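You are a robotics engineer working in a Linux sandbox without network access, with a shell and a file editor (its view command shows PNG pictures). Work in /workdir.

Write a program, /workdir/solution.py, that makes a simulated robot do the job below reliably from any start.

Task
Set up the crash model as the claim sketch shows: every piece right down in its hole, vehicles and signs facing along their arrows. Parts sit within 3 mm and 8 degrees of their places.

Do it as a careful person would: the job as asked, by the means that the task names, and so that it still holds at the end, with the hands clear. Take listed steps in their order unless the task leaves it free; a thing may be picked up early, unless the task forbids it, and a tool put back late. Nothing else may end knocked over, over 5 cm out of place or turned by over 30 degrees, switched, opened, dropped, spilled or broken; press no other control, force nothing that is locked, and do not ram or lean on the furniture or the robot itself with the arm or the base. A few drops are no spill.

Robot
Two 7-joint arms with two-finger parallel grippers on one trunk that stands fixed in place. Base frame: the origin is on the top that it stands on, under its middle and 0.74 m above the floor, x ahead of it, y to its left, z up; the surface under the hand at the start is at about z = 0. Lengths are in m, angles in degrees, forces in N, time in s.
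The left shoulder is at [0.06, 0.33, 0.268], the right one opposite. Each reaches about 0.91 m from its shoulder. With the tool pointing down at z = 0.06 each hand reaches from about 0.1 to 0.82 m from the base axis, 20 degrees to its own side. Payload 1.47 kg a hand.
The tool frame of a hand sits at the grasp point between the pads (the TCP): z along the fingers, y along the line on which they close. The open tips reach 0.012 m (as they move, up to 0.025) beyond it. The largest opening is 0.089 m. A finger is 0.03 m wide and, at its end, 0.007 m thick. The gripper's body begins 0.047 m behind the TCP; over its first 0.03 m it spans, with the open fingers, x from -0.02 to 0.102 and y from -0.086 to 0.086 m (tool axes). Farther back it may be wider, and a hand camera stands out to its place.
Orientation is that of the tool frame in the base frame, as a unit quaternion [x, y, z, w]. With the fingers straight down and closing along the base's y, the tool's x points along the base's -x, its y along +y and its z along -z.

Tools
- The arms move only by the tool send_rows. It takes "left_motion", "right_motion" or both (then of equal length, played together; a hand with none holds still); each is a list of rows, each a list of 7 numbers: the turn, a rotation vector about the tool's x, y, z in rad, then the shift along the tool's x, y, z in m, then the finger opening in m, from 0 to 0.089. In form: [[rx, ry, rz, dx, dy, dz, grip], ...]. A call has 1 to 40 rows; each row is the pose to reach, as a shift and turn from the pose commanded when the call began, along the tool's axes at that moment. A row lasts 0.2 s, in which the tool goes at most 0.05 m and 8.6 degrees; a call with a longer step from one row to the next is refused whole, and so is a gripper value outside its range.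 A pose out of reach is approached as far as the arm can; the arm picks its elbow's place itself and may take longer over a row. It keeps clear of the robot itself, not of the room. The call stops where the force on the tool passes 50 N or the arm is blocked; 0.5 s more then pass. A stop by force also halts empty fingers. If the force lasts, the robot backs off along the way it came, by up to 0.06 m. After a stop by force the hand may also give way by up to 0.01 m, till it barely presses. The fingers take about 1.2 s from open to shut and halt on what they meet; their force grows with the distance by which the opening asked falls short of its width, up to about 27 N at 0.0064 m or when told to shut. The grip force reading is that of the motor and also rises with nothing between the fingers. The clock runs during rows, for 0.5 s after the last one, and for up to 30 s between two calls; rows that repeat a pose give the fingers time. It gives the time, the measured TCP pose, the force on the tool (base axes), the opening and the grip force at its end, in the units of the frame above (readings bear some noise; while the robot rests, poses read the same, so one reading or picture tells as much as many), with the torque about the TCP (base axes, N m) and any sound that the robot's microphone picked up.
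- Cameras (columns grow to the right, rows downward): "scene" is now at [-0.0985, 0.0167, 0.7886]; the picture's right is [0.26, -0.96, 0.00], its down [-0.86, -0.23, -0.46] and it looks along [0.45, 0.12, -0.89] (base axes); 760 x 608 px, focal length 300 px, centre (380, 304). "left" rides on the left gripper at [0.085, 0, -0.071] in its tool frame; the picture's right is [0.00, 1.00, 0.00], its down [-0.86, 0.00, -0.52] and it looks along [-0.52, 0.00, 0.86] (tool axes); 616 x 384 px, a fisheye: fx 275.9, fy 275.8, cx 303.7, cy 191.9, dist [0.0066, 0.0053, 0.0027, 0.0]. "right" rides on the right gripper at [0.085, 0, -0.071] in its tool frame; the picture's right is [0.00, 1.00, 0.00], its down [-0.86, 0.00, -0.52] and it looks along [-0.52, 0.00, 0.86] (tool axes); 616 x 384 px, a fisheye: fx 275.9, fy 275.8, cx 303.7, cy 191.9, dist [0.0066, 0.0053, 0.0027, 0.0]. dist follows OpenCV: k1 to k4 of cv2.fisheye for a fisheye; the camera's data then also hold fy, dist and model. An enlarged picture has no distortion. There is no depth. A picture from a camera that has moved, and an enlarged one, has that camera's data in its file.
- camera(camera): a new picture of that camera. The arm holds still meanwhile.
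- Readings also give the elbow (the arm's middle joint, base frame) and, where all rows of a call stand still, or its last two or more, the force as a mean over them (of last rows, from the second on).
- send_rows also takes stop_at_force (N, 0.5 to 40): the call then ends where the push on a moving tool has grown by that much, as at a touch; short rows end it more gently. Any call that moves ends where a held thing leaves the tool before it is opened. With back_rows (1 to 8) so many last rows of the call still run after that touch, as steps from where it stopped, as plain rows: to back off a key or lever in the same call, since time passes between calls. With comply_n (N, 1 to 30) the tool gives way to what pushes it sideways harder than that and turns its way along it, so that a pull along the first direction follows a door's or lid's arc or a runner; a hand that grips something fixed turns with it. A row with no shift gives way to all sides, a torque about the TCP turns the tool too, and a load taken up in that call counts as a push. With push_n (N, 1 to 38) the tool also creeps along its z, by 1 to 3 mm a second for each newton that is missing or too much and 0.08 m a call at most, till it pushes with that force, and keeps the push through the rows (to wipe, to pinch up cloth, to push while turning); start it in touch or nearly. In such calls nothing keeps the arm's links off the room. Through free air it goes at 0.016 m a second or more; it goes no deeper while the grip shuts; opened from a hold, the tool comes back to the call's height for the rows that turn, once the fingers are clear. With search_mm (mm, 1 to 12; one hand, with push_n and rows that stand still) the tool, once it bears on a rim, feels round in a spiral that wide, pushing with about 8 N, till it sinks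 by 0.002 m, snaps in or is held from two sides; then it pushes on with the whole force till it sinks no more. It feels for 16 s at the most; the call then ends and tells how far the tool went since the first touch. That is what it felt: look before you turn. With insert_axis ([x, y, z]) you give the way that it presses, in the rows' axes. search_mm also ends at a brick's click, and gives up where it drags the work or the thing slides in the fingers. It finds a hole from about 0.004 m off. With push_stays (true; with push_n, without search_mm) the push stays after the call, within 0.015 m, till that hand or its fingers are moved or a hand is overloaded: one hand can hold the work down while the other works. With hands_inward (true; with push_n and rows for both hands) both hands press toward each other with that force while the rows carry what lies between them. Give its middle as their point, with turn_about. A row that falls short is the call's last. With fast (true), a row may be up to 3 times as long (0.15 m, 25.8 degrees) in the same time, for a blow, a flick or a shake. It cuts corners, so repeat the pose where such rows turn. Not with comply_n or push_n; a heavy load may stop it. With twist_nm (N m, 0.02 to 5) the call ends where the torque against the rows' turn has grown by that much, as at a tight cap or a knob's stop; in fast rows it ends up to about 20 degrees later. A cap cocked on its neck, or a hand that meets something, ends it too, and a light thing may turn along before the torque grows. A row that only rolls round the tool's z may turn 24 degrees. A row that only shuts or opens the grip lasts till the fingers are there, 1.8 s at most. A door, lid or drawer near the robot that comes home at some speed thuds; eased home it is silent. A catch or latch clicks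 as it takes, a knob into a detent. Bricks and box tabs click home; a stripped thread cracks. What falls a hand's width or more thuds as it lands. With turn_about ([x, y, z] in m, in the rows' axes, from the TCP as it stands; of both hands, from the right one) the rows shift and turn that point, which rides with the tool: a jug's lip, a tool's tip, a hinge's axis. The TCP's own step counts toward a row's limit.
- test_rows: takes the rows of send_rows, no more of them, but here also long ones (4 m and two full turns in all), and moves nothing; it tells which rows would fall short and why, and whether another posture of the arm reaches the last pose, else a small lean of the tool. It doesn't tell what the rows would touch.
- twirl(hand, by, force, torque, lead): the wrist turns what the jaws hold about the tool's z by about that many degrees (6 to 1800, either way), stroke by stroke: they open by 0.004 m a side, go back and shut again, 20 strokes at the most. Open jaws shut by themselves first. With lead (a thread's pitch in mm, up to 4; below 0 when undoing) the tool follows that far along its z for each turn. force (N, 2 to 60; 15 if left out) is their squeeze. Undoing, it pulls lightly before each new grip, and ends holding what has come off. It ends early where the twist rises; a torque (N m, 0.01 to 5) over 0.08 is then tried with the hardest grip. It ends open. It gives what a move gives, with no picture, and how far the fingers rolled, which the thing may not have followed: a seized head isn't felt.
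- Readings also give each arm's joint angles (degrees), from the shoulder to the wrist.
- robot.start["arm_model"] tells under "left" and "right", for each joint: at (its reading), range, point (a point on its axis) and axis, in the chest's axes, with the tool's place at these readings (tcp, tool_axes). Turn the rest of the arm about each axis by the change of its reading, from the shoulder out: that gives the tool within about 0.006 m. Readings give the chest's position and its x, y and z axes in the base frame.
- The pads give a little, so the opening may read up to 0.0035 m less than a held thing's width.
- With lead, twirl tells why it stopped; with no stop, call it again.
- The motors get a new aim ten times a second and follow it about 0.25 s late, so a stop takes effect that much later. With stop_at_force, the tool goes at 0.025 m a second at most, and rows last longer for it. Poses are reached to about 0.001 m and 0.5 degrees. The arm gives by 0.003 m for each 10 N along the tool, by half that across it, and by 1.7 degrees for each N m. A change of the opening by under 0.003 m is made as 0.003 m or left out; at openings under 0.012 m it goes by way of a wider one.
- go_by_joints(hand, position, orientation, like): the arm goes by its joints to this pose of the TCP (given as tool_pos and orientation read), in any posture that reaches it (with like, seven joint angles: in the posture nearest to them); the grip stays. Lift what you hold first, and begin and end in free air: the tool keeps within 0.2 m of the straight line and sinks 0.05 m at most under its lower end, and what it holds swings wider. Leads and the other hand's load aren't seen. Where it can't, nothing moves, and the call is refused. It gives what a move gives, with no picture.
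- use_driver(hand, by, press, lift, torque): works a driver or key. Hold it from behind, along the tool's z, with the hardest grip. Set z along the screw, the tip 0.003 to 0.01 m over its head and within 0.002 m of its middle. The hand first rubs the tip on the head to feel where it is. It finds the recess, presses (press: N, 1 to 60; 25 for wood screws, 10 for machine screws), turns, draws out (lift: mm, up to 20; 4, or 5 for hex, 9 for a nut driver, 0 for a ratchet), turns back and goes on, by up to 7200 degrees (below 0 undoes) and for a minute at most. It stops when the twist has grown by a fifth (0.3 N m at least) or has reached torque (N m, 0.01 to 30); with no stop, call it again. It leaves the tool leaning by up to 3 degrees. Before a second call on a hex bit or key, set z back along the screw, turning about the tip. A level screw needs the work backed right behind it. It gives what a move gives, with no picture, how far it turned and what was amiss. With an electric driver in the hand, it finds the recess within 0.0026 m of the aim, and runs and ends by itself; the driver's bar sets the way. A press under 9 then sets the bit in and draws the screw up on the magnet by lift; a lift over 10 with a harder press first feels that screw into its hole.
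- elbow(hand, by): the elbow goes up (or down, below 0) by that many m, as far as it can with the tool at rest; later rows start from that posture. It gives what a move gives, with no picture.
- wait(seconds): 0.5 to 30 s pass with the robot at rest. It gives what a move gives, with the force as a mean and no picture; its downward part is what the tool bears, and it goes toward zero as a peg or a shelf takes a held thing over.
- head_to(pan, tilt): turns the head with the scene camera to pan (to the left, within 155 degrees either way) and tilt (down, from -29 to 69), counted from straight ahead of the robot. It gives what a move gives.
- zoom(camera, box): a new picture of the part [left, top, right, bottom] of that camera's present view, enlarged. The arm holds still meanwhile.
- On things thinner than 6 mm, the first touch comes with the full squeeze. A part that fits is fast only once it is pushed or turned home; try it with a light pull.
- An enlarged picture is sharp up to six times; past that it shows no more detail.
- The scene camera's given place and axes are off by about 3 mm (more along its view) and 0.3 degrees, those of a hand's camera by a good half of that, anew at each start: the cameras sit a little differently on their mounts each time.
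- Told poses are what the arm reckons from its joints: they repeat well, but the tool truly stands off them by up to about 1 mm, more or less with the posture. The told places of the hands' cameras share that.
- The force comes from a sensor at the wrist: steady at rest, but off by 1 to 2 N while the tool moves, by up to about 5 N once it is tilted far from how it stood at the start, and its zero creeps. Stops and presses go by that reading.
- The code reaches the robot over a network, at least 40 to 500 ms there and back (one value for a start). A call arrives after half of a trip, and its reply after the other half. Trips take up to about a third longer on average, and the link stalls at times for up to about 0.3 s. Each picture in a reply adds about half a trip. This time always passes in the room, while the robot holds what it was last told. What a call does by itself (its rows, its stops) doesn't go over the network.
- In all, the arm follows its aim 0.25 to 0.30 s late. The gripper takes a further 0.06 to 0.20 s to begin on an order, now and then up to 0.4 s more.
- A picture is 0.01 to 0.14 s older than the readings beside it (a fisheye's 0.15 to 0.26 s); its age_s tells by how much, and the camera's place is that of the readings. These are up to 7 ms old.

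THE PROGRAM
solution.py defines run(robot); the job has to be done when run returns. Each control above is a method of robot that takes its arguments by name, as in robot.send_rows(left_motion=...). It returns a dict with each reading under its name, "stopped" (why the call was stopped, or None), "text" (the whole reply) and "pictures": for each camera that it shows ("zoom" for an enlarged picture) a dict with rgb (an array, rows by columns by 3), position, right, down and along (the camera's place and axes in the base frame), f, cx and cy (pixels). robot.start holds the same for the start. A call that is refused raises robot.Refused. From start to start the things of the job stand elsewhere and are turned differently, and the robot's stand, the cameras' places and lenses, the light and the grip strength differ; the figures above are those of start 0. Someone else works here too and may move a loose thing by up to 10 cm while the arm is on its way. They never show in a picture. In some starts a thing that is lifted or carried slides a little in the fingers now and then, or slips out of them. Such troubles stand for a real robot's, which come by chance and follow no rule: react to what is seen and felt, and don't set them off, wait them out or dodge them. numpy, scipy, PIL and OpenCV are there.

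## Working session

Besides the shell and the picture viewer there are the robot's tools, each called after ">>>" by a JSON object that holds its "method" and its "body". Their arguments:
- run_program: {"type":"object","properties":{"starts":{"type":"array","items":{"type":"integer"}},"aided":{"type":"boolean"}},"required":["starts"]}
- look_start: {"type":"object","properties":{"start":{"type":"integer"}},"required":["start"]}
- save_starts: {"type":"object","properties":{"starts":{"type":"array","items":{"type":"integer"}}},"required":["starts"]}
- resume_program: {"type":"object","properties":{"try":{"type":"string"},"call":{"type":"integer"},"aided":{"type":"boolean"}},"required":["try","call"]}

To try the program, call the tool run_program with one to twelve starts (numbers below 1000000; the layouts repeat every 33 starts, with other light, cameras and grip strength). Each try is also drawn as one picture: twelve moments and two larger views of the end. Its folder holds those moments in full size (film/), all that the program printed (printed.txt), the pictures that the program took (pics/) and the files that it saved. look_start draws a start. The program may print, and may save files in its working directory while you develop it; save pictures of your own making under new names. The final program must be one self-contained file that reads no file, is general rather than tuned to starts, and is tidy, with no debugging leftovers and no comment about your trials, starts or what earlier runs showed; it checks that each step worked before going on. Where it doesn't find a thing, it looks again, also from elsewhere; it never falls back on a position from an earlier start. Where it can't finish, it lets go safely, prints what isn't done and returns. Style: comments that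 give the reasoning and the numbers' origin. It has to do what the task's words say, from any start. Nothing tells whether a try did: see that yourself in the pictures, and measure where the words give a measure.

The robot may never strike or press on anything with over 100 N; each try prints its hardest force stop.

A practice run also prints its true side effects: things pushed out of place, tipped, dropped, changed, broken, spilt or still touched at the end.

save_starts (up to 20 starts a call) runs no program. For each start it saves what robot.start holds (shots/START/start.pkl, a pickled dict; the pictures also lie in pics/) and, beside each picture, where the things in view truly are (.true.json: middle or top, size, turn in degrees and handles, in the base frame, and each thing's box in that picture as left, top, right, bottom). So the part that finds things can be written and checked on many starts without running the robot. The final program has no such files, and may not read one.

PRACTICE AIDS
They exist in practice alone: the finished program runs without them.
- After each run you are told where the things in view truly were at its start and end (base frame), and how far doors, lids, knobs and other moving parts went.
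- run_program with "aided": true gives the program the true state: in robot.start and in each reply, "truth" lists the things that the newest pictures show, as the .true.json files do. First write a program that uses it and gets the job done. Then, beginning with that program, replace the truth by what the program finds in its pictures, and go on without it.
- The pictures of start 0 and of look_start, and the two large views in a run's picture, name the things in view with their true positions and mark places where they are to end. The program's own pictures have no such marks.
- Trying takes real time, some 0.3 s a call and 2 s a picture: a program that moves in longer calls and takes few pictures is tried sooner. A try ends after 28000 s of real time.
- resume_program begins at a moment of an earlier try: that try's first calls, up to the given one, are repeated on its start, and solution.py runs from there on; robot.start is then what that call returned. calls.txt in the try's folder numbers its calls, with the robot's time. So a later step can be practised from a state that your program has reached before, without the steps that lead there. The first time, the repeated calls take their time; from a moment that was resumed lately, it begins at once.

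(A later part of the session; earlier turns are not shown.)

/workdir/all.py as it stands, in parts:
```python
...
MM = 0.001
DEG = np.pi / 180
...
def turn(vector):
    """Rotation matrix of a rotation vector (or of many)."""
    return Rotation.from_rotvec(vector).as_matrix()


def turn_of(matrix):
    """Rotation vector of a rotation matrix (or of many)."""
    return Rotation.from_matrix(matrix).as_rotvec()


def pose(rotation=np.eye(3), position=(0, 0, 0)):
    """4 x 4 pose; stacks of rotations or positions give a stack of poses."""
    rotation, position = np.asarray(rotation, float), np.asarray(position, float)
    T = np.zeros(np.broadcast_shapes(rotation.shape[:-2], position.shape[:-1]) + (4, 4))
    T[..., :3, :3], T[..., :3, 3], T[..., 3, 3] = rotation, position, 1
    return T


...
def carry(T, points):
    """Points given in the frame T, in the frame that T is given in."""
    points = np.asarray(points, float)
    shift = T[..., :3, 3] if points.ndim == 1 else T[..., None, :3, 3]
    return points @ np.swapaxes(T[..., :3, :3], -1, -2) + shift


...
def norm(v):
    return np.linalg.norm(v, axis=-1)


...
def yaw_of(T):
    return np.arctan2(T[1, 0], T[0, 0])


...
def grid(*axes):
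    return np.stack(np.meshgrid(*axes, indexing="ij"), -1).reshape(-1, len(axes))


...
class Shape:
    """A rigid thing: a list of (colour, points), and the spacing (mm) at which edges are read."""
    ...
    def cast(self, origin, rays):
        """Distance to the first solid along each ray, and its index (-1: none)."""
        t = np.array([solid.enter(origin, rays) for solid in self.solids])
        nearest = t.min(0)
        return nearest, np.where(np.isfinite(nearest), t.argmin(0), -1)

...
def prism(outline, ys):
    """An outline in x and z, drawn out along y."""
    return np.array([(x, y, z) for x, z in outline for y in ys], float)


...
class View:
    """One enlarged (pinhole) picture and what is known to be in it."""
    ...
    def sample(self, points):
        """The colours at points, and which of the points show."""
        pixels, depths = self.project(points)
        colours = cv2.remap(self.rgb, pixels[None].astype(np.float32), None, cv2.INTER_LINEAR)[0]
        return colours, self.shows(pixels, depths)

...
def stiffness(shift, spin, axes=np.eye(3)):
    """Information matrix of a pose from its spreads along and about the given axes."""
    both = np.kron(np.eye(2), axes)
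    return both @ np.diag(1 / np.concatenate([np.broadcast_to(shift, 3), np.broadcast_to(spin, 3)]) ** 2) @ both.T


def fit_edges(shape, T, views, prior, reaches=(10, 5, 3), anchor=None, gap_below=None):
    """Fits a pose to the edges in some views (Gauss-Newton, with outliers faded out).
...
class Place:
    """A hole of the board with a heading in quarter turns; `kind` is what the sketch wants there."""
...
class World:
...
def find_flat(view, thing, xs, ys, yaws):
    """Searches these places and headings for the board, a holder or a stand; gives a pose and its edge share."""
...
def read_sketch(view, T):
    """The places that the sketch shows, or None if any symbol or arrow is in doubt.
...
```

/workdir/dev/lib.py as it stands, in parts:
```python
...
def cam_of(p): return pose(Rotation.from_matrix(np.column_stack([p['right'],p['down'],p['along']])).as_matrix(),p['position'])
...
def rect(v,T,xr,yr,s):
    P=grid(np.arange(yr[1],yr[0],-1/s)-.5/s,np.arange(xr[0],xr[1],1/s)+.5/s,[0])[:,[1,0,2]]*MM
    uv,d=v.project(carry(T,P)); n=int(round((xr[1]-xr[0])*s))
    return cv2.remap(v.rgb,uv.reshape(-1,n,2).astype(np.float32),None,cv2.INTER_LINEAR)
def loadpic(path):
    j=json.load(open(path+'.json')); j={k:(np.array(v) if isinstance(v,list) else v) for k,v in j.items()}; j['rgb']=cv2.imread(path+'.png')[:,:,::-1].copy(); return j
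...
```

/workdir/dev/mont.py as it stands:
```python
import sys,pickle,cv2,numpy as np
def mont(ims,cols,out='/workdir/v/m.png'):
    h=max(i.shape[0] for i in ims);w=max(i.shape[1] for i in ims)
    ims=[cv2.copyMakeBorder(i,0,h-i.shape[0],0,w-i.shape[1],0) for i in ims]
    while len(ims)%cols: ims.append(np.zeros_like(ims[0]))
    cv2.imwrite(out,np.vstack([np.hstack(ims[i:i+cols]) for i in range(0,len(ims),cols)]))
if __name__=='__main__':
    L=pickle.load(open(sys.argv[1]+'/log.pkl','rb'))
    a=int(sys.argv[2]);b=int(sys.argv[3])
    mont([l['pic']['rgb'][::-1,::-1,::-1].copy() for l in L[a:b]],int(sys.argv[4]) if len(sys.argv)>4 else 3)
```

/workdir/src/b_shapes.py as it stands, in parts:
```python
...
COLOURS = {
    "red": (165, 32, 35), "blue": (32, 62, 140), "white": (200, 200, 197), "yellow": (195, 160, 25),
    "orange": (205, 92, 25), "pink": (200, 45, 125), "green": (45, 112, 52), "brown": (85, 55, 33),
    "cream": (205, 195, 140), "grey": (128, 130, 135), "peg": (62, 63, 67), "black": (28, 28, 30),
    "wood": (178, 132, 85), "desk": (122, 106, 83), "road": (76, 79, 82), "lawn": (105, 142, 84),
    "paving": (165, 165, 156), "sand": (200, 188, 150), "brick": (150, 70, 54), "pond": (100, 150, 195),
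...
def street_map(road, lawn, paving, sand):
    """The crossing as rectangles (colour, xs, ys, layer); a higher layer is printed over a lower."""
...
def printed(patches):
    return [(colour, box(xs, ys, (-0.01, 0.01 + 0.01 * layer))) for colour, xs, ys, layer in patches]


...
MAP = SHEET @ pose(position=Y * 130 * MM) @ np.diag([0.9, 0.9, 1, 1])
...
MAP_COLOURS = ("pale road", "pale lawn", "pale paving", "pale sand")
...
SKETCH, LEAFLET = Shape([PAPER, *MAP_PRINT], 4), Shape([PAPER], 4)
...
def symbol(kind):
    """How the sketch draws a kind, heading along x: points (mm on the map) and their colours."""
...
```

```bash
cd /workdir && cat src/g_arm.py src/i_survey.py src/z_run.py dev/build.py dev/dbg.py dev/lib.py
```

```text
# ---------------------------------------------------------------- moving and looking

class Setback(Exception):
    """A step didn't work; the job goes on from what is known now."""


class Rig:
    """The robot: its latest readings, its two arms and its cameras."""

    def __init__(self, robot, world):
        self.robot, self.world, self.state = robot, world, dict(robot.start)
        self.arms = {hand: Arm(self, hand) for hand in SIDES}
        self.gains = {camera: np.ones(3) for camera in ("scene", *SIDES)}
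        self.lenses = robot.start["pictures"]

    def call(self, control, **arguments):
        try:
            reply = getattr(self.robot, control)(**arguments)
        except self.robot.Refused as refusal:
            raise Setback(f"{control} was refused: {refusal}") from refusal
        self.state.update(reply)
        if reply.get("stopped"):  #dbg
            log("  stopped:", control, reply["stopped"])  #dbg
        return reply

    def look(self, camera, point, focal):
        """A picture about a point, enlarged to that focal length (px), with all known things expected in it."""
        lens = self.lenses[camera]
        size = np.array(lens["rgb"].shape[1::-1])
        if camera == "scene":
            local = carry(inverse(camera_pose(lens)), point)
            offset = local[:2] / local[2]
        else:
            local = carry(inverse(self.arms[camera].tool @ CAMERA), point)
            offset = unit(local[:2]) * np.arctan2(norm(local[:2]), local[2])        # a fisheye maps angles
        half = size / 2 * min(lens["f"] / focal, 1)
        middle = np.clip(lens["f"] * offset + (lens["cx"], lens["cy"]), half, size - half)
        box_ = [int(edge) for edge in (*(middle - half), *(middle + half))]
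        picture = self.call("zoom", camera=camera, box=box_)["pictures"]["zoom"]
        T = camera_pose(picture)
        if camera in self.arms:
            T = shifted(T, self.arms[camera].tool[:3, :3] @ self.arms[camera].camera_error)
        view = View(picture, T, self.gains[camera])
        view.name = camera
        view.body = [(TRUNK, pose())] + [part for arm in self.arms.values() for part in arm.parts(camera)]
        self.expect(view)
        keep(self, view, picture)  #dbg
        return view

    def expect(self, view, *but):
        """Readies a view for measuring some things: all the others are expected."""
        view.expect(view.body + [(thing.shape, thing.T) for thing in self.world.known(but)])
        return view


def camera_pose(picture):
    axes = np.column_stack([picture["right"], picture["down"], picture["along"]])
    return pose(Rotation.from_matrix(axes).as_matrix(), picture["position"])


def between(A, B, shares):
    """Poses on the straight way from A to B."""
    shares = np.asarray(shares, float)[:, None]
    return pose(A[:3, :3] @ turn(shares * turn_of(A[:3, :3].T @ B[:3, :3])), A[:3, 3] + shares * (B[:3, 3] - A[:3, 3]))


def backed(T, distance):
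    """A tool pose drawn back along its fingers."""
    return shifted(T, -np.asarray(distance)[..., None] * T[..., :3, 2])


class Arm:
    def __init__(self, rig, hand):
        self.rig, self.hand = rig, hand
        self.aim, self.grip = self.tool, FULLY_OPEN     # what was last commanded
        self.camera_error = np.zeros(3)
        self.load, self.held = None, None               # the piece in the fingers, and its pose in the tool

    @property
    def tool(self):
        state = self.rig.state
        return pose(Rotation.from_quat(state[f"{self.hand}_orientation"]).as_matrix(), state[f"{self.hand}_tool_pos"])

    @property
    def joints(self):
        return np.radians(self.rig.state[f"{self.hand}_joint angles"])

    @property
    def gap(self):
        return self.rig.state[f"{self.hand}_finger_gap"]

    @property
    def other(self):
        return next(arm for arm in self.rig.arms.values() if arm is not self)

    def parts(self, camera):
        """What of this arm can show in a camera's picture."""
        gripper = gripper_shape(round(self.gap / MM), camera != self.hand), self.tool
        return [gripper] if camera == self.hand else [gripper, (arm_shape(forward(self.hand, self.joints)[1]), pose())]

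    def robot_blocks(self):
        """The rest of the robot, as obstacles."""
        tool, balls = forward(self.other.hand, self.other.joints)
        links = [rod(balls[a], balls[b], LINK_RADII[a]) for a, b in ((0, 2), (3, 4), (4, 9), (10, 11), (11, 14))]
        return TRUNK_BLOCKS + links + [block(tool @ pose(position=(0.025, 0, -0.06)), (0.08, 0.087, 0.085))]

    def posture(self, T, obstacles):
        """The most comfortable joint angles for a tool pose, and their cost; None if it can't be had.

        Postures with the elbow up and the wrist unflipped can all be reached from each other by rows.
        """
        q = arm_postures(self.hand, T)
        q = q[(np.abs(q[:, 2]) < 75 * DEG) & (np.abs(q[:, 4]) < 115 * DEG)]
        if not len(q):
            return None, np.inf
        room = clearance(obstacles, forward(self.hand, q)[1][:, BEYOND_ELBOW], LINK_RADII[BEYOND_ELBOW], 0.06)
        slack = np.minimum(q - JOINT_LOW, JOINT_HIGH - q)
        cost = (q[:, 2] / 0.8) ** 2 + (q[:, 4] / 1.8) ** 2 + (np.exp(-slack / (12 * DEG)) * 2).sum(1)
        cost += 2 * np.exp(-(q[:, 3] - 40 * DEG) / (12 * DEG))        # a stretched arm gives and can't follow
        cost += np.where(room > 8 * MM, 0.03 / np.maximum(room, MM) - 0.5, np.inf)
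        return (q[np.argmin(cost)], cost.min()) if np.isfinite(cost.min()) else (None, np.inf)

    def send(self, poses, grip=None, **options):
        """Goes through these poses, a row for each; tells whether the last one was reached."""
        self.grip = self.grip if grip is None else float(np.clip(grip, 0, FULLY_OPEN))
        steps = inverse(self.aim) @ np.array(poses)
        rows = np.column_stack([turn_of(steps[:, :3, :3]), steps[:, :3, 3], np.full(len(steps), self.grip)])
        reply = self.rig.call("send_rows", **{f"{self.hand}_motion": rows.tolist()}, **options)
        goal, tool = poses[-1], self.tool
        miss, twist = norm(tool[:3, 3] - goal[:3, 3]), angle_between(tool, goal)
        # Rows count from the commanded pose, which the tool misses by about 0.4 mm at random. Meeting
        # the reading part way averages that out; after a touch, the reading is all there is.
        self.aim = between(goal, tool, [0.4])[0] if miss < 1.2 * MM and twist < DEG and "push_n" not in options else tool
        if miss > 2 * MM and "push_n" not in options:  #dbg
            log("  missed by %.1f mm %.1f deg" % (miss / MM, twist / DEG), np.degrees(self.joints).round())  #dbg
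        return not reply["stopped"] and miss < 5 * MM and twist < 2.5 * DEG

    def line(self, T, grip=None, step=0.04, **options):
        count = max(norm(T[:3, 3] - self.aim[:3, 3]) / step, angle_between(self.aim, T) / (8 * DEG))
        count = int(np.clip(np.ceil(count), 1, 40))
        return self.send(between(self.aim, T, np.arange(1, count + 1) / count), grip, **options)

    def fingers(self, opening):
        self.send([self.aim], opening)

    def route(self, q_from, q_to):
        """Tool poses along the straight way in joint space, raised where things are in the way; or None."""
        count = int(np.abs(q_to - q_from).max() / (3 * DEG)) + 3
        tools, balls = forward(self.hand, np.linspace(q_from, q_to, count))
        points, room = gripper_balls(round(self.grip / MM), False)
        if self.load:
            points = np.vstack([points, carry(self.held, self.load.shape.corners)])
            room = np.pad(room, (0, len(points) - len(room)))
        points = np.concatenate([carry(tools, points), balls[:, -5:]], 1)
        room = np.concatenate([room, LINK_RADII[-5:]])
        things, lift = self.rig.world.obstacles(), np.zeros(count)
        tight = np.arange(count)
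        while len(tight):        # 25 mm is more than the arm cuts off a corner at these speeds
            tight = tight[clearance(things, points[tight] + lift[tight, None, None] * Z, room) < 25 * MM]
            lift[tight] += 0.01
            if lift.max() > 0.35:
                return None
        way = np.concatenate([[0], np.cumsum(norm(np.diff(tools[:, :3, 3], axis=0)))])
        lift = (lift - np.maximum(np.abs(way - way[:, None]) - 0.03, 0)).max(1)
        raised = np.concatenate([points, balls[:, BEYOND_ELBOW][:, :-5]], 1) + lift[:, None, None] * Z
        room = clearance(self.robot_blocks(), raised, np.concatenate([room, LINK_RADII[BEYOND_ELBOW][:-5]]))
        if room.min() < min(room[0] - 3 * MM, room[-1] - 3 * MM, 0.015):
            return None
        return shifted(tools, lift[:, None] * Z)

    def follow(self, way):
        """Goes along closely spaced poses in rows as long as allowed (0.05 m, 8.6 degrees)."""
        dense = [self.aim]
        for T in way:
            count = int(max(norm(T[:3, 3] - dense[-1][:3, 3]) / 0.008, angle_between(T, dense[-1]) / (1.5 * DEG))) + 1
            dense += list(between(dense[-1], T, np.arange(1, count + 1) / count))
        rows = [dense[0]]
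        for before, T in zip(dense, dense[1:]):
            if norm(T[:3, 3] - rows[-1][:3, 3]) > 0.045 or angle_between(T, rows[-1]) > 7.8 * DEG:
                rows.append(before)
        rows = rows[1:] + [dense[-1]]
        for part in np.array_split(np.array(rows), (len(rows) - 1) // 21 + 1):        # 21 rows turn by less than half a turn
            if not self.line_up(part[0]) or not self.send(part):
                return False
        return True

    def line_up(self, T):
        """Makes sure that T is within one row."""
        return (norm(T[:3, 3] - self.aim[:3, 3]) < 0.049 and angle_between(T, self.aim) < 8.5 * DEG) or self.line(T)

    def travel(self, T):
        """Goes to a tool pose in free air, if need be by way of the parking pose."""
        obstacles = self.rig.world.obstacles() + self.robot_blocks()
        q, _ = self.posture(T, obstacles)
        if q is None:
            raise Setback("a pose is out of reach")
        for attempt in range(2):
            way = self.route(self.joints, q)
            for lean in (0, 25, -25, 50, -50, 80, -80) * (way is None):
                halfway = (self.joints + q) / 2 * [1, 0, 0, 0, 0, 0, 1] + np.radians([lean, 0, 0, 115, 0, 65, 0])
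                legs = self.route(self.joints, halfway), self.route(halfway, q)
                if legs[0] is not None and legs[1] is not None:
                    way = np.concatenate(legs)
                    break
            if way is None:
                raise Setback("no free way")
            arrived = self.follow([*way, T])
            self.check_load()
            if arrived:
                return
            if attempt == 0:
                self.unwind(obstacles)
        raise Setback("the arm didn't get there")

    def unwind(self, obstacles):
        """Rises a little and takes up a comfortable posture there, where rows have led the arm astray."""
        for rise in (0.08, 0.04, 0.0):
            T = shifted(self.tool, Z * rise * (self.tool[2, 3] < 0.2))
            q, _ = self.posture(T, obstacles)
            if q is not None:
                self.line(T)
                self.rig.call("go_by_joints", hand=self.hand, position=T[:3, 3].tolist(),
                              orientation=Rotation.from_matrix(T[:3, :3]).as_quat().tolist(), like=np.degrees(q).tolist())
                self.aim = self.tool
                return

    def check_load(self):
        """Shut fingers that have met tell that the piece has slipped out."""
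        if self.load and self.gap < 2 * MM:
            kind, self.load = self.load.kind, None
            raise Setback(f"the {kind} slipped out")

    def park(self):
        """High up and to its own side, where it hides nothing and is out of the other arm's way."""
        side = SIDES[self.hand]
        T = pose(turn(Z * side * 45 * DEG) @ np.diag([1, -1, -1]), (0.27, 0.54 * side, 0.46))
        if norm(self.tool[:3, 3] - T[:3, 3]) > 0.02:
            self.travel(T)


# ---------------------------------------------------------------- taking stock

# Large and plainly coloured pieces first: once found, they can't be taken for smaller ones.
SEARCH_ORDER = ["bus", "car", "pickup", "tree", "van", "marker", "barrel", "lamp",
                "stop sign", "school sign", "hydrant", "speed sign"]
SURE = 0.55     # least trust in a sighting


class Survey:
    """Finds the things on the desk and keeps track of them."""

    def __init__(self, rig):
        self.rig, self.world = rig, rig.world

    def park(self):
        for arm in self.rig.arms.values():
            arm.park()

    def overview(self):
        return self.rig.look("scene", np.array([0.3, self.world.middle, 0]), 480)

    def find_furnishings(self):
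        """Finds the board, the stands and the holders, wherever they are on the desk."""
        world, rig = self.world, self.rig
        view = self.overview()
        across, ahead = np.arange(-0.7, 0.71, 0.025), -90 * DEG
        searches = [(world.board, np.arange(0.15, 0.5, 0.025), across[10:-10], np.arange(0, 360, 10) * DEG, 0.5)]
        searches += [(stand, np.arange(0.4, 0.68, 0.02), across, ahead + np.arange(-30, 31, 6) * DEG, 0.25)
                     for stand in (world.sketch, world.leaflet)]
        searches += [(holder, np.arange(0.15, 0.55, 0.025), across, np.arange(0, 180, 10) * DEG, 0.25)
                     for holder in world.holders]
        for thing, xs, ys, yaws, least in searches:
            T, share = find_flat(rig.expect(view, thing), thing, xs, ys, yaws)
            log(thing.kind, T[:3, 3] / MM, "yaw %.1f share %.2f" % (yaw_of(T) / DEG, share))  #dbg
            if share > least:
                world.shift(thing, T)
        return view

    def calibrate(self, arm):
        """Measures how a hand's camera sits on its mount, from where the pads show in its picture."""
        arm.travel(self.viewpoints(arm, self.world.board.T[:3, 3], 0.3)[0])
        for opening in (0.04, FULLY_OPEN):
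            arm.fingers(opening)
            view = self.rig.look(arm.hand, carry(arm.tool, Z * 0.02), 520)
            self.balance(view)
            view.expect([])
            fingers = Shape(finger_parts(arm.gap)[:4])
            T, share, _ = fit_edges(fingers, arm.tool, [view], stiffness(2 * MM, 0.05 * DEG), (14, 8, 4, 3))
            log("pads", arm.hand, arm.tool[:3, :3].T @ (arm.tool[:3, 3] - T[:3, 3]) / MM, "share %.2f" % share)  #dbg

    def balance(self, view):
        gain = colour_cast(self.rig.expect(view, self.world.board), self.world.board.T)
        if gain is not None:
            self.rig.gains[view.name] = self.rig.gains[view.name] * gain

    def viewpoints(self, arm, point, distance, heights=(65, 80, 50)):
        """Tool poses from which the hand's camera has a free sight of a point, the handiest first."""
        obstacles = self.world.obstacles() + arm.robot_blocks()
        points, room = gripper_balls(round(FULLY_OPEN / MM), False)
        options = []
        for rank, azimuth in product(range(len(heights)), np.arange(0, 360, 30) * DEG):
            elevation = heights[rank] * DEG
            outward = np.array([np.cos(azimuth) * np.cos(elevation), np.sin(azimuth) * np.cos(elevation), np.sin(elevation)])
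            right = np.array([np.sin(azimuth), -np.cos(azimuth), 0])
            T = pose(np.column_stack([right, np.cross(right, outward), -outward]), point + distance * outward) @ inverse(CAMERA)
            cost = arm.posture(T, obstacles)[1]
            if np.isfinite(cost) and clearance(obstacles, carry(T, points), room) > 0.025:
                sight = point + np.arange(0.055, distance, 0.01)[:, None] * outward
                hidden = clearance(obstacles, sight) < 0.012
                options.append((cost + 0.5 * rank + 4 * hidden + 0.3 * angle_between(T, arm.tool), T))
        return [T for _, T in sorted(options, key=lambda option: option[0])]

    def lost(self):
        held = [arm.load for arm in self.rig.arms.values()]
        return [piece for piece in self.world.pieces if piece.T is None and piece not in held]

    def spot(self, views, any_way=False):
        """Looks for the lost pieces in some views."""
        for kind in SEARCH_ORDER:
            missing = [piece for piece in self.lost() if piece.kind == kind]
            if not missing:
                continue
            found, ground = [], self.world.ground()
            for view in views:
                found += sightings(self.rig.expect(view), kind, ground, self.world.on_desk, any_way)
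            for trusted, T in sorted(found, key=lambda sighting: -sighting[0]):
                centre = carry(T, SHAPES[kind].centre)
                taken = any(piece.T is not None and norm(piece.centre - centre) < 0.025 for piece in self.world.pieces)
                if not taken and trusted > 0.3:  #dbg
                    log("  sighting", kind, "%.2f" % trusted, (centre / MM).round(), "up %.2f" % T[2, 2], "taken" if missing and trusted > SURE else "")  #dbg
                if missing and trusted > SURE and not taken:
                    piece = missing.pop()
                    piece.T, piece.measured, piece.place = T, False, None

    def scene_tiles(self):
        """The desk in six pictures of about 0.8 mm a pixel."""
        return [self.rig.look("scene", np.array([x, self.world.middle + y, 0]), 1100)
                for x, y in product((0.08, 0.4), (-0.38, 0, 0.38))]


def run(robot):
    world = World()
    rig = Rig(robot, world)
    survey = Survey(rig)
    for arm in rig.arms.values():
        arm.line(shifted(arm.aim, np.array([-0.05, 0, 0.12])))
    survey.park()
    log("parked", [np.degrees(a.joints).round() for a in rig.arms.values()], rig.state["time_s"])
    view = survey.find_furnishings()
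    survey.balance(view)
    world.middle = world.board.T[1, 3]
    view = rig.look("scene", carry(world.sketch.T @ MAP, np.zeros(3)), 1200)
    survey.spot(survey.scene_tiles())
    for arm in rig.arms.values():
        side = SIDES[arm.hand]
        rig.look(arm.hand, np.array([0.2, 0.55 * side, 0]), 520)
        survey.calibrate(arm)
        log("cal", np.degrees(arm.joints).round(), rig.gains, rig.state["time_s"])
        arm.park()
    log("lost", [p.kind for p in survey.lost()])
import glob,sys,re
s=''.join(open(f).read() for f in sorted(glob.glob('/workdir/src/*.py')))
if '--final' in sys.argv: s=''.join(l for l in s.splitlines(True) if not l.rstrip().endswith('#dbg'))
else: s+=open('/workdir/dev/dbg.py').read()
compile(s,'solution.py','exec'); open('/workdir/solution.py','w').write(s); print(len(s.splitlines()),'lines')


import pickle as _pickle, time as _time  #dbg
np.set_printoptions(precision=2, suppress=True, linewidth=170)  #dbg
_N = [0]  #dbg
def log(*a):  #dbg
    with open("log.txt", "a") as f: print("[%.0f]" % _time.process_time(), *a, file=f)  #dbg
def keep(rig, view, picture):  #dbg
    _N[0] += 1  #dbg
    w = rig.world  #dbg
    things = [(t.kind, t.T, t.measured) for t in [w.board, *w.holders, w.sketch, w.leaflet, *w.pieces]]  #dbg
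    st = {k: v for k, v in rig.state.items() if k not in ("pictures", "text", "arm_model")}  #dbg
    pic = dict(picture, rgb=cv2.imencode(".png", picture["rgb"])[1])  #dbg
    held = {h: (a.load.kind if a.load else None, a.held) for h, a in rig.arms.items()}  #dbg
    _pickle.dump(dict(pic=pic, camera=view.camera, name=view.name, gain=rig.gains[view.name], things=things, middle=w.middle, state=st, held=held), open("v%03d.pkl" % _N[0], "wb"))  #dbg
    log("  picture", _N[0], view.name, "t=%.0f" % rig.state["time_s"])  #dbg
import glob,sys,pickle,os
def source(upto='z'):
    return ''.join(open(f).read() for f in sorted(glob.glob('/workdir/src/*.py')) if os.path.basename(f)[0]<=upto)
exec(compile(source(),'/workdir/all.py','exec'))
open('/workdir/all.py','w').write(source())
np.set_printoptions(precision=3,suppress=True,linewidth=170)
sys.path.insert(0,'/workdir/dev')
from mont import mont
NAMES={'model car':'car','model pickup':'pickup','model van':'van','model bus':'bus','impact marker':'marker','model hydrant':'hydrant','model barrel':'barrel','stop sign':'stop sign','speed limit sign':'speed sign','school sign':'school sign','model tree':'tree','model street lamp':'lamp'}
def cam_of(p): return pose(Rotation.from_matrix(np.column_stack([p['right'],p['down'],p['along']])).as_matrix(),p['position'])
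def overlay(view,items,scale=1,crop=None,flip=True,reach=3,plain=False):
    im=np.clip(view.rgb,0,255).astype(np.uint8)[:,:,::-1].copy()
    im=(255*(im/255.)**0.75).astype(np.uint8)
    im=cv2.resize(im,None,fx=scale,fy=scale,interpolation=cv2.INTER_CUBIC)
    allp=[]
    for shape,T in items:
        pts,n,tg,w,inner=view.edges(shape,T,reach)
        px=view.project(carry(T,pts))[0]
        for p,t,ww,nn in zip(px,tg,w,n):
            ok=ww>0.25 and abs((p-t)@nn)<1.3
            q=(p+0.5)*scale-0.5
            cv2.circle(im,(int(q[0]*16),int(q[1]*16)),12,(0,255,0) if ok else (255,0,255),-1,cv2.LINE_AA,4)
        allp.append(view.project(carry(T,shape.corners))[0])
    if crop:
        p=allp[0]; c=((p.min(0)+p.max(0))/2*scale).astype(int); h=int((p.max(0)-p.min(0)).max()*scale*0.58)+4
        im=cv2.getRectSubPix(im,(2*h,2*h),(float(c[0]),float(c[1]))); im=cv2.resize(im,(crop,crop),interpolation=cv2.INTER_AREA if 2*h>crop else cv2.INTER_CUBIC)
    return im[::-1,::-1].copy() if flip else im
import json,time
def rect(v,T,xr,yr,s):
    P=grid(np.arange(yr[1],yr[0],-1/s)-.5/s,np.arange(xr[0],xr[1],1/s)+.5/s,[0])[:,[1,0,2]]*MM
    uv,d=v.project(carry(T,P)); n=int(round((xr[1]-xr[0])*s))
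    return cv2.remap(v.rgb,uv.reshape(-1,n,2).astype(np.float32),None,cv2.INTER_LINEAR)
def loadpic(path):
    j=json.load(open(path+'.json')); j={k:(np.array(v) if isinstance(v,list) else v) for k,v in j.items()}; j['rgb']=cv2.imread(path+'.png')[:,:,::-1].copy(); return j
def wire(v,items,gamma=0.6):
    im=np.clip(v.rgb,0,255).astype(np.uint8)[:,:,::-1].copy(); im=(255*(im/255.)**gamma).astype(np.uint8)
    for sh,T in items:
        for so in sh.solids:
            px,d=v.project(carry(T,so.corners))
            if d.min()>0.012: cv2.polylines(im,[cv2.convexHull((px*16).astype(np.int32))],True,(0,255,0),1,cv2.LINE_AA,4)
    return im
def log(*a): print(*a)
def keep(*a): pass
class FakeRobot:
    class Refused(Exception): pass
    def __init__(s,st): s.start=st
def restore(run,n):
    """rig and view as they were at picture n of a run"""
    d=pickle.load(open('/workdir/runs/%s/v%03d.pkl'%(run,n),'rb')); d['pic']['rgb']=cv2.imdecode(d['pic']['rgb'],1)
    w=World(); rig=Rig(FakeRobot(dict(d['state'],pictures={})),w); w.middle=d['middle']
    for t,(k,T,m) in zip([w.board,*w.holders,w.sketch,w.leaflet,*w.pieces],d['things']): t.T,t.measured=T,m
    v=View(d['pic'],d['camera'],d['gain']); v.name=d['name']; v.body=[(TRUNK,pose())]+[p for a in rig.arms.values() for p in a.parts(v.name)]
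    rig.expect(v); v.d=d
    return rig,v
```

View /workdir/start0/pics/000_scene.png

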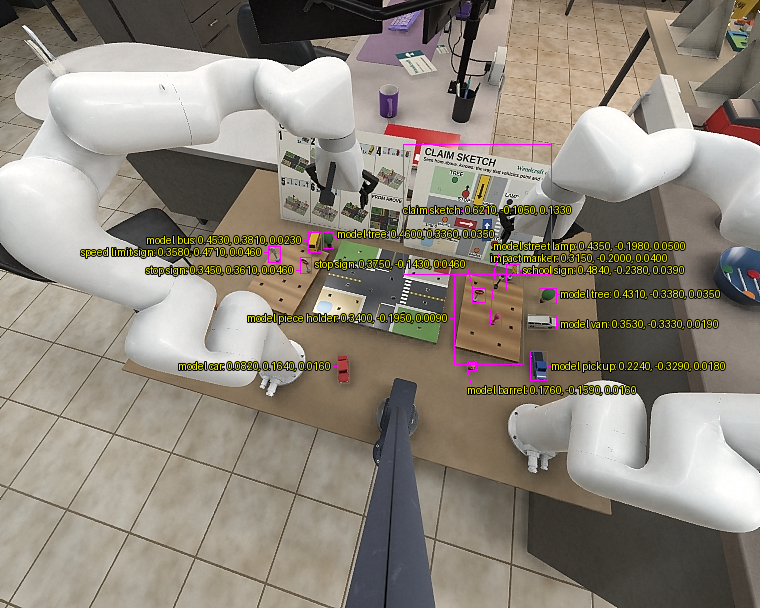

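```bash
cd /workdir && ls runs/00[4-9]_start0 runs/006_start1 && ls runs/009_start0/pics runs/006_start0/pics runs/004_start0/pics | head -80; cat dev/t5.py dev/e2.py; ls -t v | head
```

```text
runs/004_start0:
calls.txt
film
film.png
pics
printed.txt
solution.py

runs/005_start0:
calls.txt
film
film.png
log.pkl
pics
printed.txt
solution.py

runs/006_start0:
calls.txt
film
film.png
pics
printed.txt
solution.py

runs/006_start1:
calls.txt
film
film.png
pics
printed.txt
solution.py

runs/007_start0:
calls.txt
film
film.png
log.pkl
pics
printed.txt
solution.py

runs/008_start0:
calls.txt
film
film.png
log.pkl
log.txt
pics
printed.txt
solution.py

runs/009_start0:
calls.txt
film
film.png
log.txt
pics
printed.txt
solution.py
runs/004_start0/pics:
000_left.json
000_left.png
000_right.json
000_right.png
000_scene.json
000_scene.png
005_scene.json
005_scene.png
006_zoom.json
006_zoom.png
007_zoom.json
007_zoom.png
008_zoom.json
008_zoom.png
009_zoom.json
009_zoom.png
010_zoom.json
010_zoom.png

runs/006_start0/pics:
000_left.json
000_left.png
000_right.json
000_right.png
000_scene.json
000_scene.png
007_scene.json
007_scene.png
008_right.json
008_right.png
009_zoom.json
009_zoom.png
010_zoom.json
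010_zoom.png

runs/009_start0/pics:
000_left.json
000_left.png
000_right.json
000_right.png
000_scene.json
000_scene.png
exec(open('/workdir/dev/lib.py').read())
if __name__=='__main__':
    L=pickle.load(open('runs/007_start2/log.pkl','rb')); ims=[]
    for i in (2,6):
        l=L[i]; v=View(l['pic'],cam_of(l['pic']),1)
        ims.append(wire(v,[(gripper_shape(round(l['gap']*1000),False),l['T'])])[::-1,::-1].copy())
    for i in (0,1,5,12):
        l=L[i]; v=View(l['pic'],cam_of(l['pic']),1); o='left' if l['hand']=='right' else 'right'
        ims.append(wire(v,[(gripper_shape({0:89,1:89,5:30,12:0}[i],True),l['Ts'][o])])[::-1,::-1].copy())
    st=pickle.load(open('shots/0/start.pkl','rb')); p=st['pictures']['scene']; v=View(p,cam_of(p),1); it=[(TRUNK,pose())]
    for h in SIDES:
        q=np.radians(st[h+'_joint angles']); T,b=forward(h,q); print(T[:3,3],st[h+'_tool_pos']); it+=[(arm_shape(b),pose()),(gripper_shape(89,True),T)]
        import time;t=time.time();Q=arm_postures(h,T);print(time.time()-t,len(Q),np.abs(forward(h,Q)[0]-T).max())
    ims.append(wire(v,it)[:,70:686])
    mont([cv2.resize(i,None,fx=.75,fy=.75,interpolation=cv2.INTER_AREA) for i in ims],4)
def run(robot):
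    import os
    b=Bot(robot); t0=[time.time(),0]
    print('start',time.time(),os.cpu_count(),os.getcwd())
    def tick(s):
        t=time.time(); print(s,'real %.2f sim %.2f'%(t-t0[0],b.st['time_s']-t0[1])); t0[0]=t; t0[1]=b.st['time_s']
    b.call('wait',seconds=0.5); tick('wait.5')
    b.call('wait',seconds=5); tick('wait5')
    T=b.T('right'); T[2,3]+=0.05
    b.line('right',T,step=0.002); tick('rows25')
    T[2,3]-=0.05
    b.line('right',T,step=0.049); tick('rows2')
    b.call('camera',camera='scene'); tick('scene')
    b.call('camera',camera='right'); tick('right')
    b.call('zoom',camera='right',box=[200,100,300,200]); tick('zoomr')
    b.call('zoom',camera='scene',box=[200,100,300,200]); tick('zooms')
    r=robot.test_rows(right_motion=[[0,0,0,0,0.3,0,0.089],[0,0,0,0,0.9,0,0.089]]); tick('test'); print(r)
    A=np.random.rand(3000,300)
    for i in range(20): (A*A+A).max(1)
    tick('cpu')
    print('end',time.time())
m.png
m2.png
```

```bash
cd /workdir && cat > dev/t6.py <<'EOF'
exec(open('/workdir/dev/lib.py').read())
for n in (6,7,8,9,10):
    p=loadpic('runs/004_start0/pics/%03d_zoom'%n); print(n,p['f'],p['rgb'].shape,p['position'])
mont([cv2.imread('runs/004_start0/pics/%03d_zoom.png'%n) for n in (6,7,8,9)],2)
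EOF
python dev/t6.py
```

```text
6 1266.6 (608, 760, 3) [-0.099  0.017  0.789]
7 1266.6 (608, 760, 3) [-0.099  0.017  0.789]
8 1266.6 (608, 760, 3) [-0.099  0.017  0.789]
9 1447.6 (608, 760, 3) [-0.099  0.017  0.789]
10 1447.6 (608, 760, 3) [-0.099  0.017  0.789]
```

View /workdir/v/m.png

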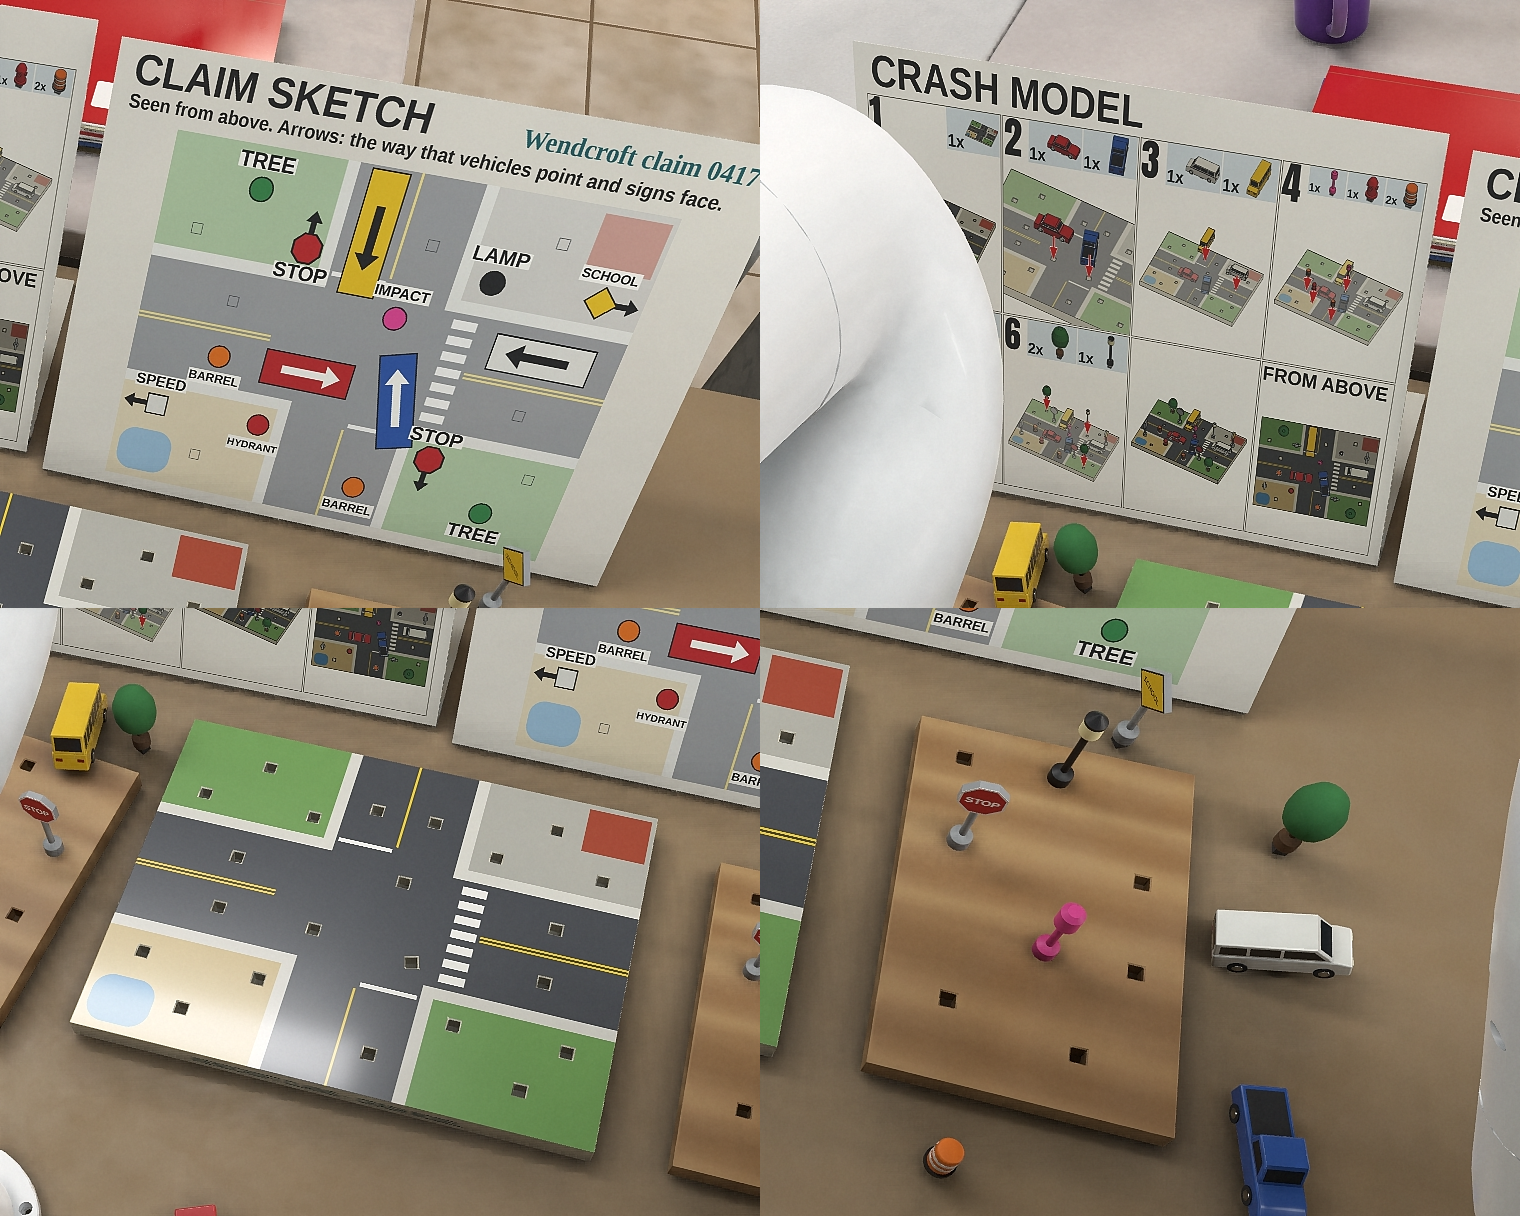

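```bash
cd /workdir && cat > dev/t6.py <<'EOF'
exec(open('/workdir/dev/lib.py').read())
p=loadpic('runs/004_start0/pics/006_zoom'); v=View(p,cam_of(p),1)
w=World(); s=w.sketch
T,sh=find_flat(v,s,np.arange(0.4,0.68,0.02),np.arange(-0.3,0.1,0.025),-90*DEG+np.arange(-30,31,6)*DEG); print(T[:3,3],yaw_of(T)/DEG,sh)
T2,sh,_=fit_edges(SKETCH,T,[v],stiffness(0.01,3*DEG),(8,5,3,3)); print(T2[:3,3],turn_of(T2[:3,:3]@T[:3,:3].T)/DEG,sh)
im=rect(v,T2@MAP,(-245,245),(-150,190),3)
im=np.clip(im,0,255).astype(np.uint8)[:,:,::-1].copy()
pal=np.array(list(COLOURS.values()))
for kind,h,q in [('car',12,0),('bus',3,3),('van',10,2),('pickup',13,1),('stop sign',2,1),('speed sign',15,2),('school sign',7,0)]:
    P,c=symbol(kind); P=carry(Place(h,q).on_board,P)/MM
    for (x,y,_),cc in zip(P,c): cv2.circle(im,(int((x+245)*3),int((190-y)*3)),0,tuple(int(a) for a in 255-pal[cc][::-1]),-1)
cv2.imwrite('v/m.png',im)
print(read_sketch(v,T2))
EOF
python dev/t6.py
```

```text
[ 0.525 -0.102 -0.   ] -89.82855513450149 0.6532790111847979
[ 0.523 -0.102  0.   ] [0.116 1.896 0.064] 0.8335484168556813
read car (-40, -22, 0) 2 match 0.84 lead 8
None
```

View /workdir/v/m.png

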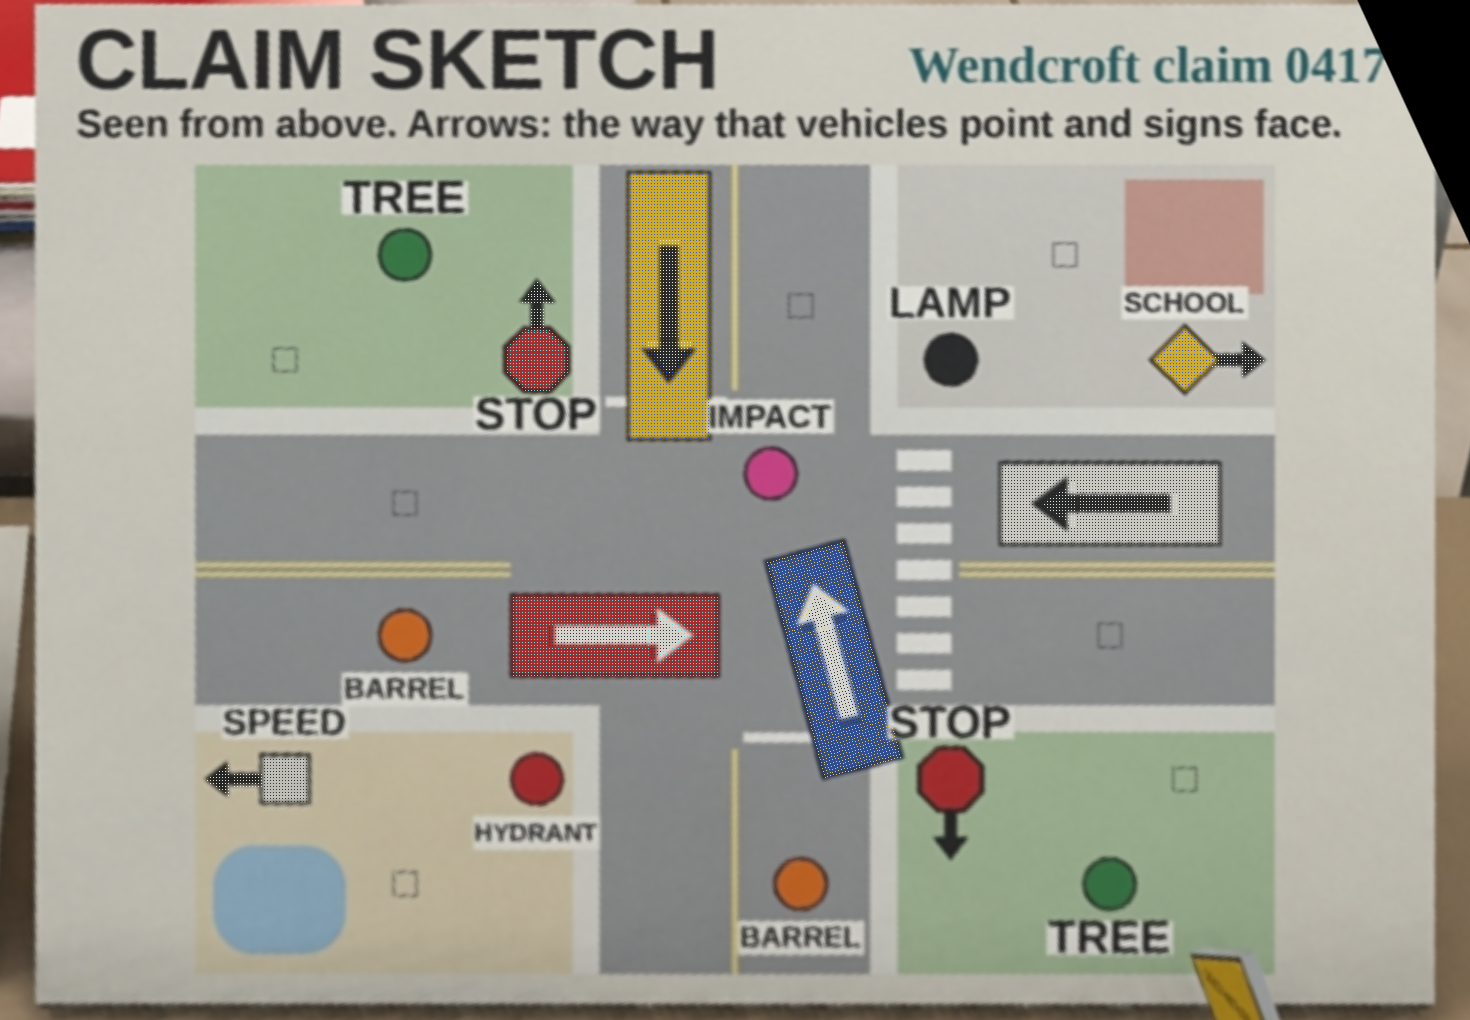

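```bash
cd /workdir && cat > dev/t7.py <<'EOF'
exec(open('/workdir/dev/lib.py').read())
for k in ('car','bus','stop sign'):
    P,c=symbol(k); print(k,np.unique(c,return_counts=True))
print(Shape([("red",prism(grid((-3,3),(-3,3)),(0,1))[:,[0,2,1]])]).solids[0].planes)
EOF
python dev/t7.py
```

```text
car (array([0, 2]), array([1539,  324]))
bus (array([ 3, 11]), array([2079,  324]))
stop sign (array([ 0, 11]), array([357,  81]))
[[-1.    -0.    -0.    -0.003]
 [ 0.    -1.     0.    -0.003]
 [-0.    -0.    -1.    -0.   ]
 [-0.    -0.     1.    -0.001]
 [ 0.     1.    -0.    -0.003]
 [ 1.    -0.    -0.    -0.003]]
```

```bash
cd /workdir && cat > dev/t7.py <<'EOF'
exec(open('/workdir/dev/lib.py').read())
p=loadpic('runs/004_start0/pics/006_zoom'); v=View(p,cam_of(p),1)
T=pose(turn(Y*1.9*DEG)@turn(Z*-89.8*DEG),(0.523,-0.102,0))
T,sh,_=fit_edges(SKETCH,T,[v],stiffness(0.01,3*DEG),(8,5,3,3)); print(sh)
P,c=symbol('car'); s,_=v.sample(carry(T@MAP@Place(12,0).on_board,P))
for k in set(c): print(k,np.median(s[c==k],0))
palette, plain = np.array(list(COLOURS.values()), float), Shape(printed(street_map(*MAP_COLOURS)))
everywhere = grid(np.arange(-175, 176, 5.0), np.arange(-130, 131, 5.0), (0,)) * MM
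cc=plain.colours[plain.cast(everywhere + Z * 0.01, -Z)[1]]
s,sh=v.sample(carry(T@MAP,everywhere))
for k in set(cc): print(list(COLOURS)[k],(cc==k).sum(),np.median(s[cc==k],0),palette[k])
EOF
python dev/t7.py
```

```text
0.8315462335767788
0 [159.717  45.462  47.151]
2 [212.133 210.487 203.415]
white 228 [201.445 201.461 195.377] [200. 200. 197.]
yellow 28 [192.598 183.923 140.714] [195. 160.  25.]
pale road 1907 [138.028 139.73  139.635] [135. 137. 142.]
pale lawn 800 [154.319 171.577 141.855] [145. 180. 135.]
pale sand 400 [186.642 177.048 153.988] [195. 183. 158.]
pale paving 400 [189.718 188.325 181.77 ] [180. 181. 180.]
```

```bash
cd /workdir && cat >> dev/t7.py <<'EOF'
print(read_sketch(v,T))
import inspect
print(open('all.py').read().count('def symbol'), open('all.py').read().count('def arrow'))
pts,col=symbol('car'); print(pts[col==2].min(0),pts[col==2].max(0))
H=np.array([Place(12,q).on_board for q in range(4)])
for q in range(4):
    s=v.sample(carry(T@MAP,carry(H,pts)[q]))[0]; d=norm(s-palette[col]); print(q,(d<60).mean(),(d[col==2]<60).mean(),(d[col==0]<60).mean(),np.minimum(d,90).sum())
EOF
python dev/t7.py
```

```text
0.8315462335767788
0 [159.717  45.462  47.151]
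2 [212.133 210.487 203.415]
white 228 [201.445 201.461 195.377] [200. 200. 197.]
yellow 28 [192.598 183.923 140.714] [195. 160.  25.]
pale road 1907 [138.028 139.73  139.635] [135. 137. 142.]
pale lawn 800 [154.319 171.577 141.855] [145. 180. 135.]
pale sand 400 [186.642 177.048 153.988] [195. 183. 158.]
pale paving 400 [189.718 188.325 181.77 ] [180. 181. 180.]
read car (-40, -22, 0) 2 match 0.84 lead 9
None
1 1
[-0.022 -0.007  0.   ] [0.022 0.007 0.   ]
0 0.8486312399355878 0.7685185185185185 0.8654970760233918 59091.71820368993
1 0.21524422973698337 0.12962962962962962 0.2332683560753736 139976.1403895359
2 0.8480944712828771 0.7808641975308642 0.8622482131254061 59104.577080084746
3 0.21953837895866882 0.12962962962962962 0.23846653671215073 139795.6551722911
```

```bash
cd /workdir && cat >> dev/t7.py <<'EOF'
s=v.sample(carry(T@MAP,carry(H,pts)[0]))[0]
ys=np.unique(pts[:,1].round(4))
for y in ys[3:-3]:
    m=pts[:,1].round(4)==y; print(''.join('#' if c==2 else '.' for c in col[m]),''.join(str(int(g/25)) for g in s[m][:,1]))
EOF
python dev/t7.py | tail -23
```

```text
2 0.8480944712828771 0.7808641975308642 0.8622482131254061 59104.577080084746
3 0.21953837895866882 0.12962962962962962 0.23846653671215073 139795.6551722911
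..................................................................... 111111111111111111111111111111111111111111111111111111111111111111111
..................................................................... 111111111111111111111111111111111111111111111111232111111111111111111
..................................................................... 111111111111111111111111111111111111111111111112453211111111111111111
..............................................##..................... 111111111111111111111111111111111111111111111112476421111111111111111
..............................................###.................... 111111111111111111111111111111111111111111111112588752111111111111111
..............................................####................... 111111111111111111111111111111111111111111111112588875321111111111121
..............................................######................. 111111111111111112211221122112211221122112211222478887642111111111111
............#################################.#######................ 111111111111123444444444444444444444344444444444688888874211111111111
............#################################.#########.............. 111111111111124777777777777777777777777777777777888888887532111111111
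............#################################.##########............. 111111111111125888888888888888888888888888888888888888888764211111111
............#################################.###########............ 111111111111125888888888888888888888888888888888888888888886311111111
............#################################.##########............. 111111111111125888888888888888888888888888888888888888888875311111111
............#################################.#########.............. 111111111111125888888888888888888888888888888888888888888742111111111
............#################################.#######................ 111111111111124666666666666666666666666666666676788888886321111111111
..............................................######................. 111111111111112333333233333332233233333333333333588888753211111111111
..............................................####................... 111111111111111111111111111111111111111111111112588887421111111111111
..............................................###.................... 121111111111111111111111111111111111111111111112588864211111111111111
..............................................##..................... 121111111111111111111111111111111111111111111112587532111111111111111
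..................................................................... 111111111111111111111111111111111111111111111112575211111111111111111
..................................................................... 111111111111111111111111111111111111111111111112332111111111111111111
..................................................................... 121111111111111111111111111111111111111111111111111111111111111111111
```

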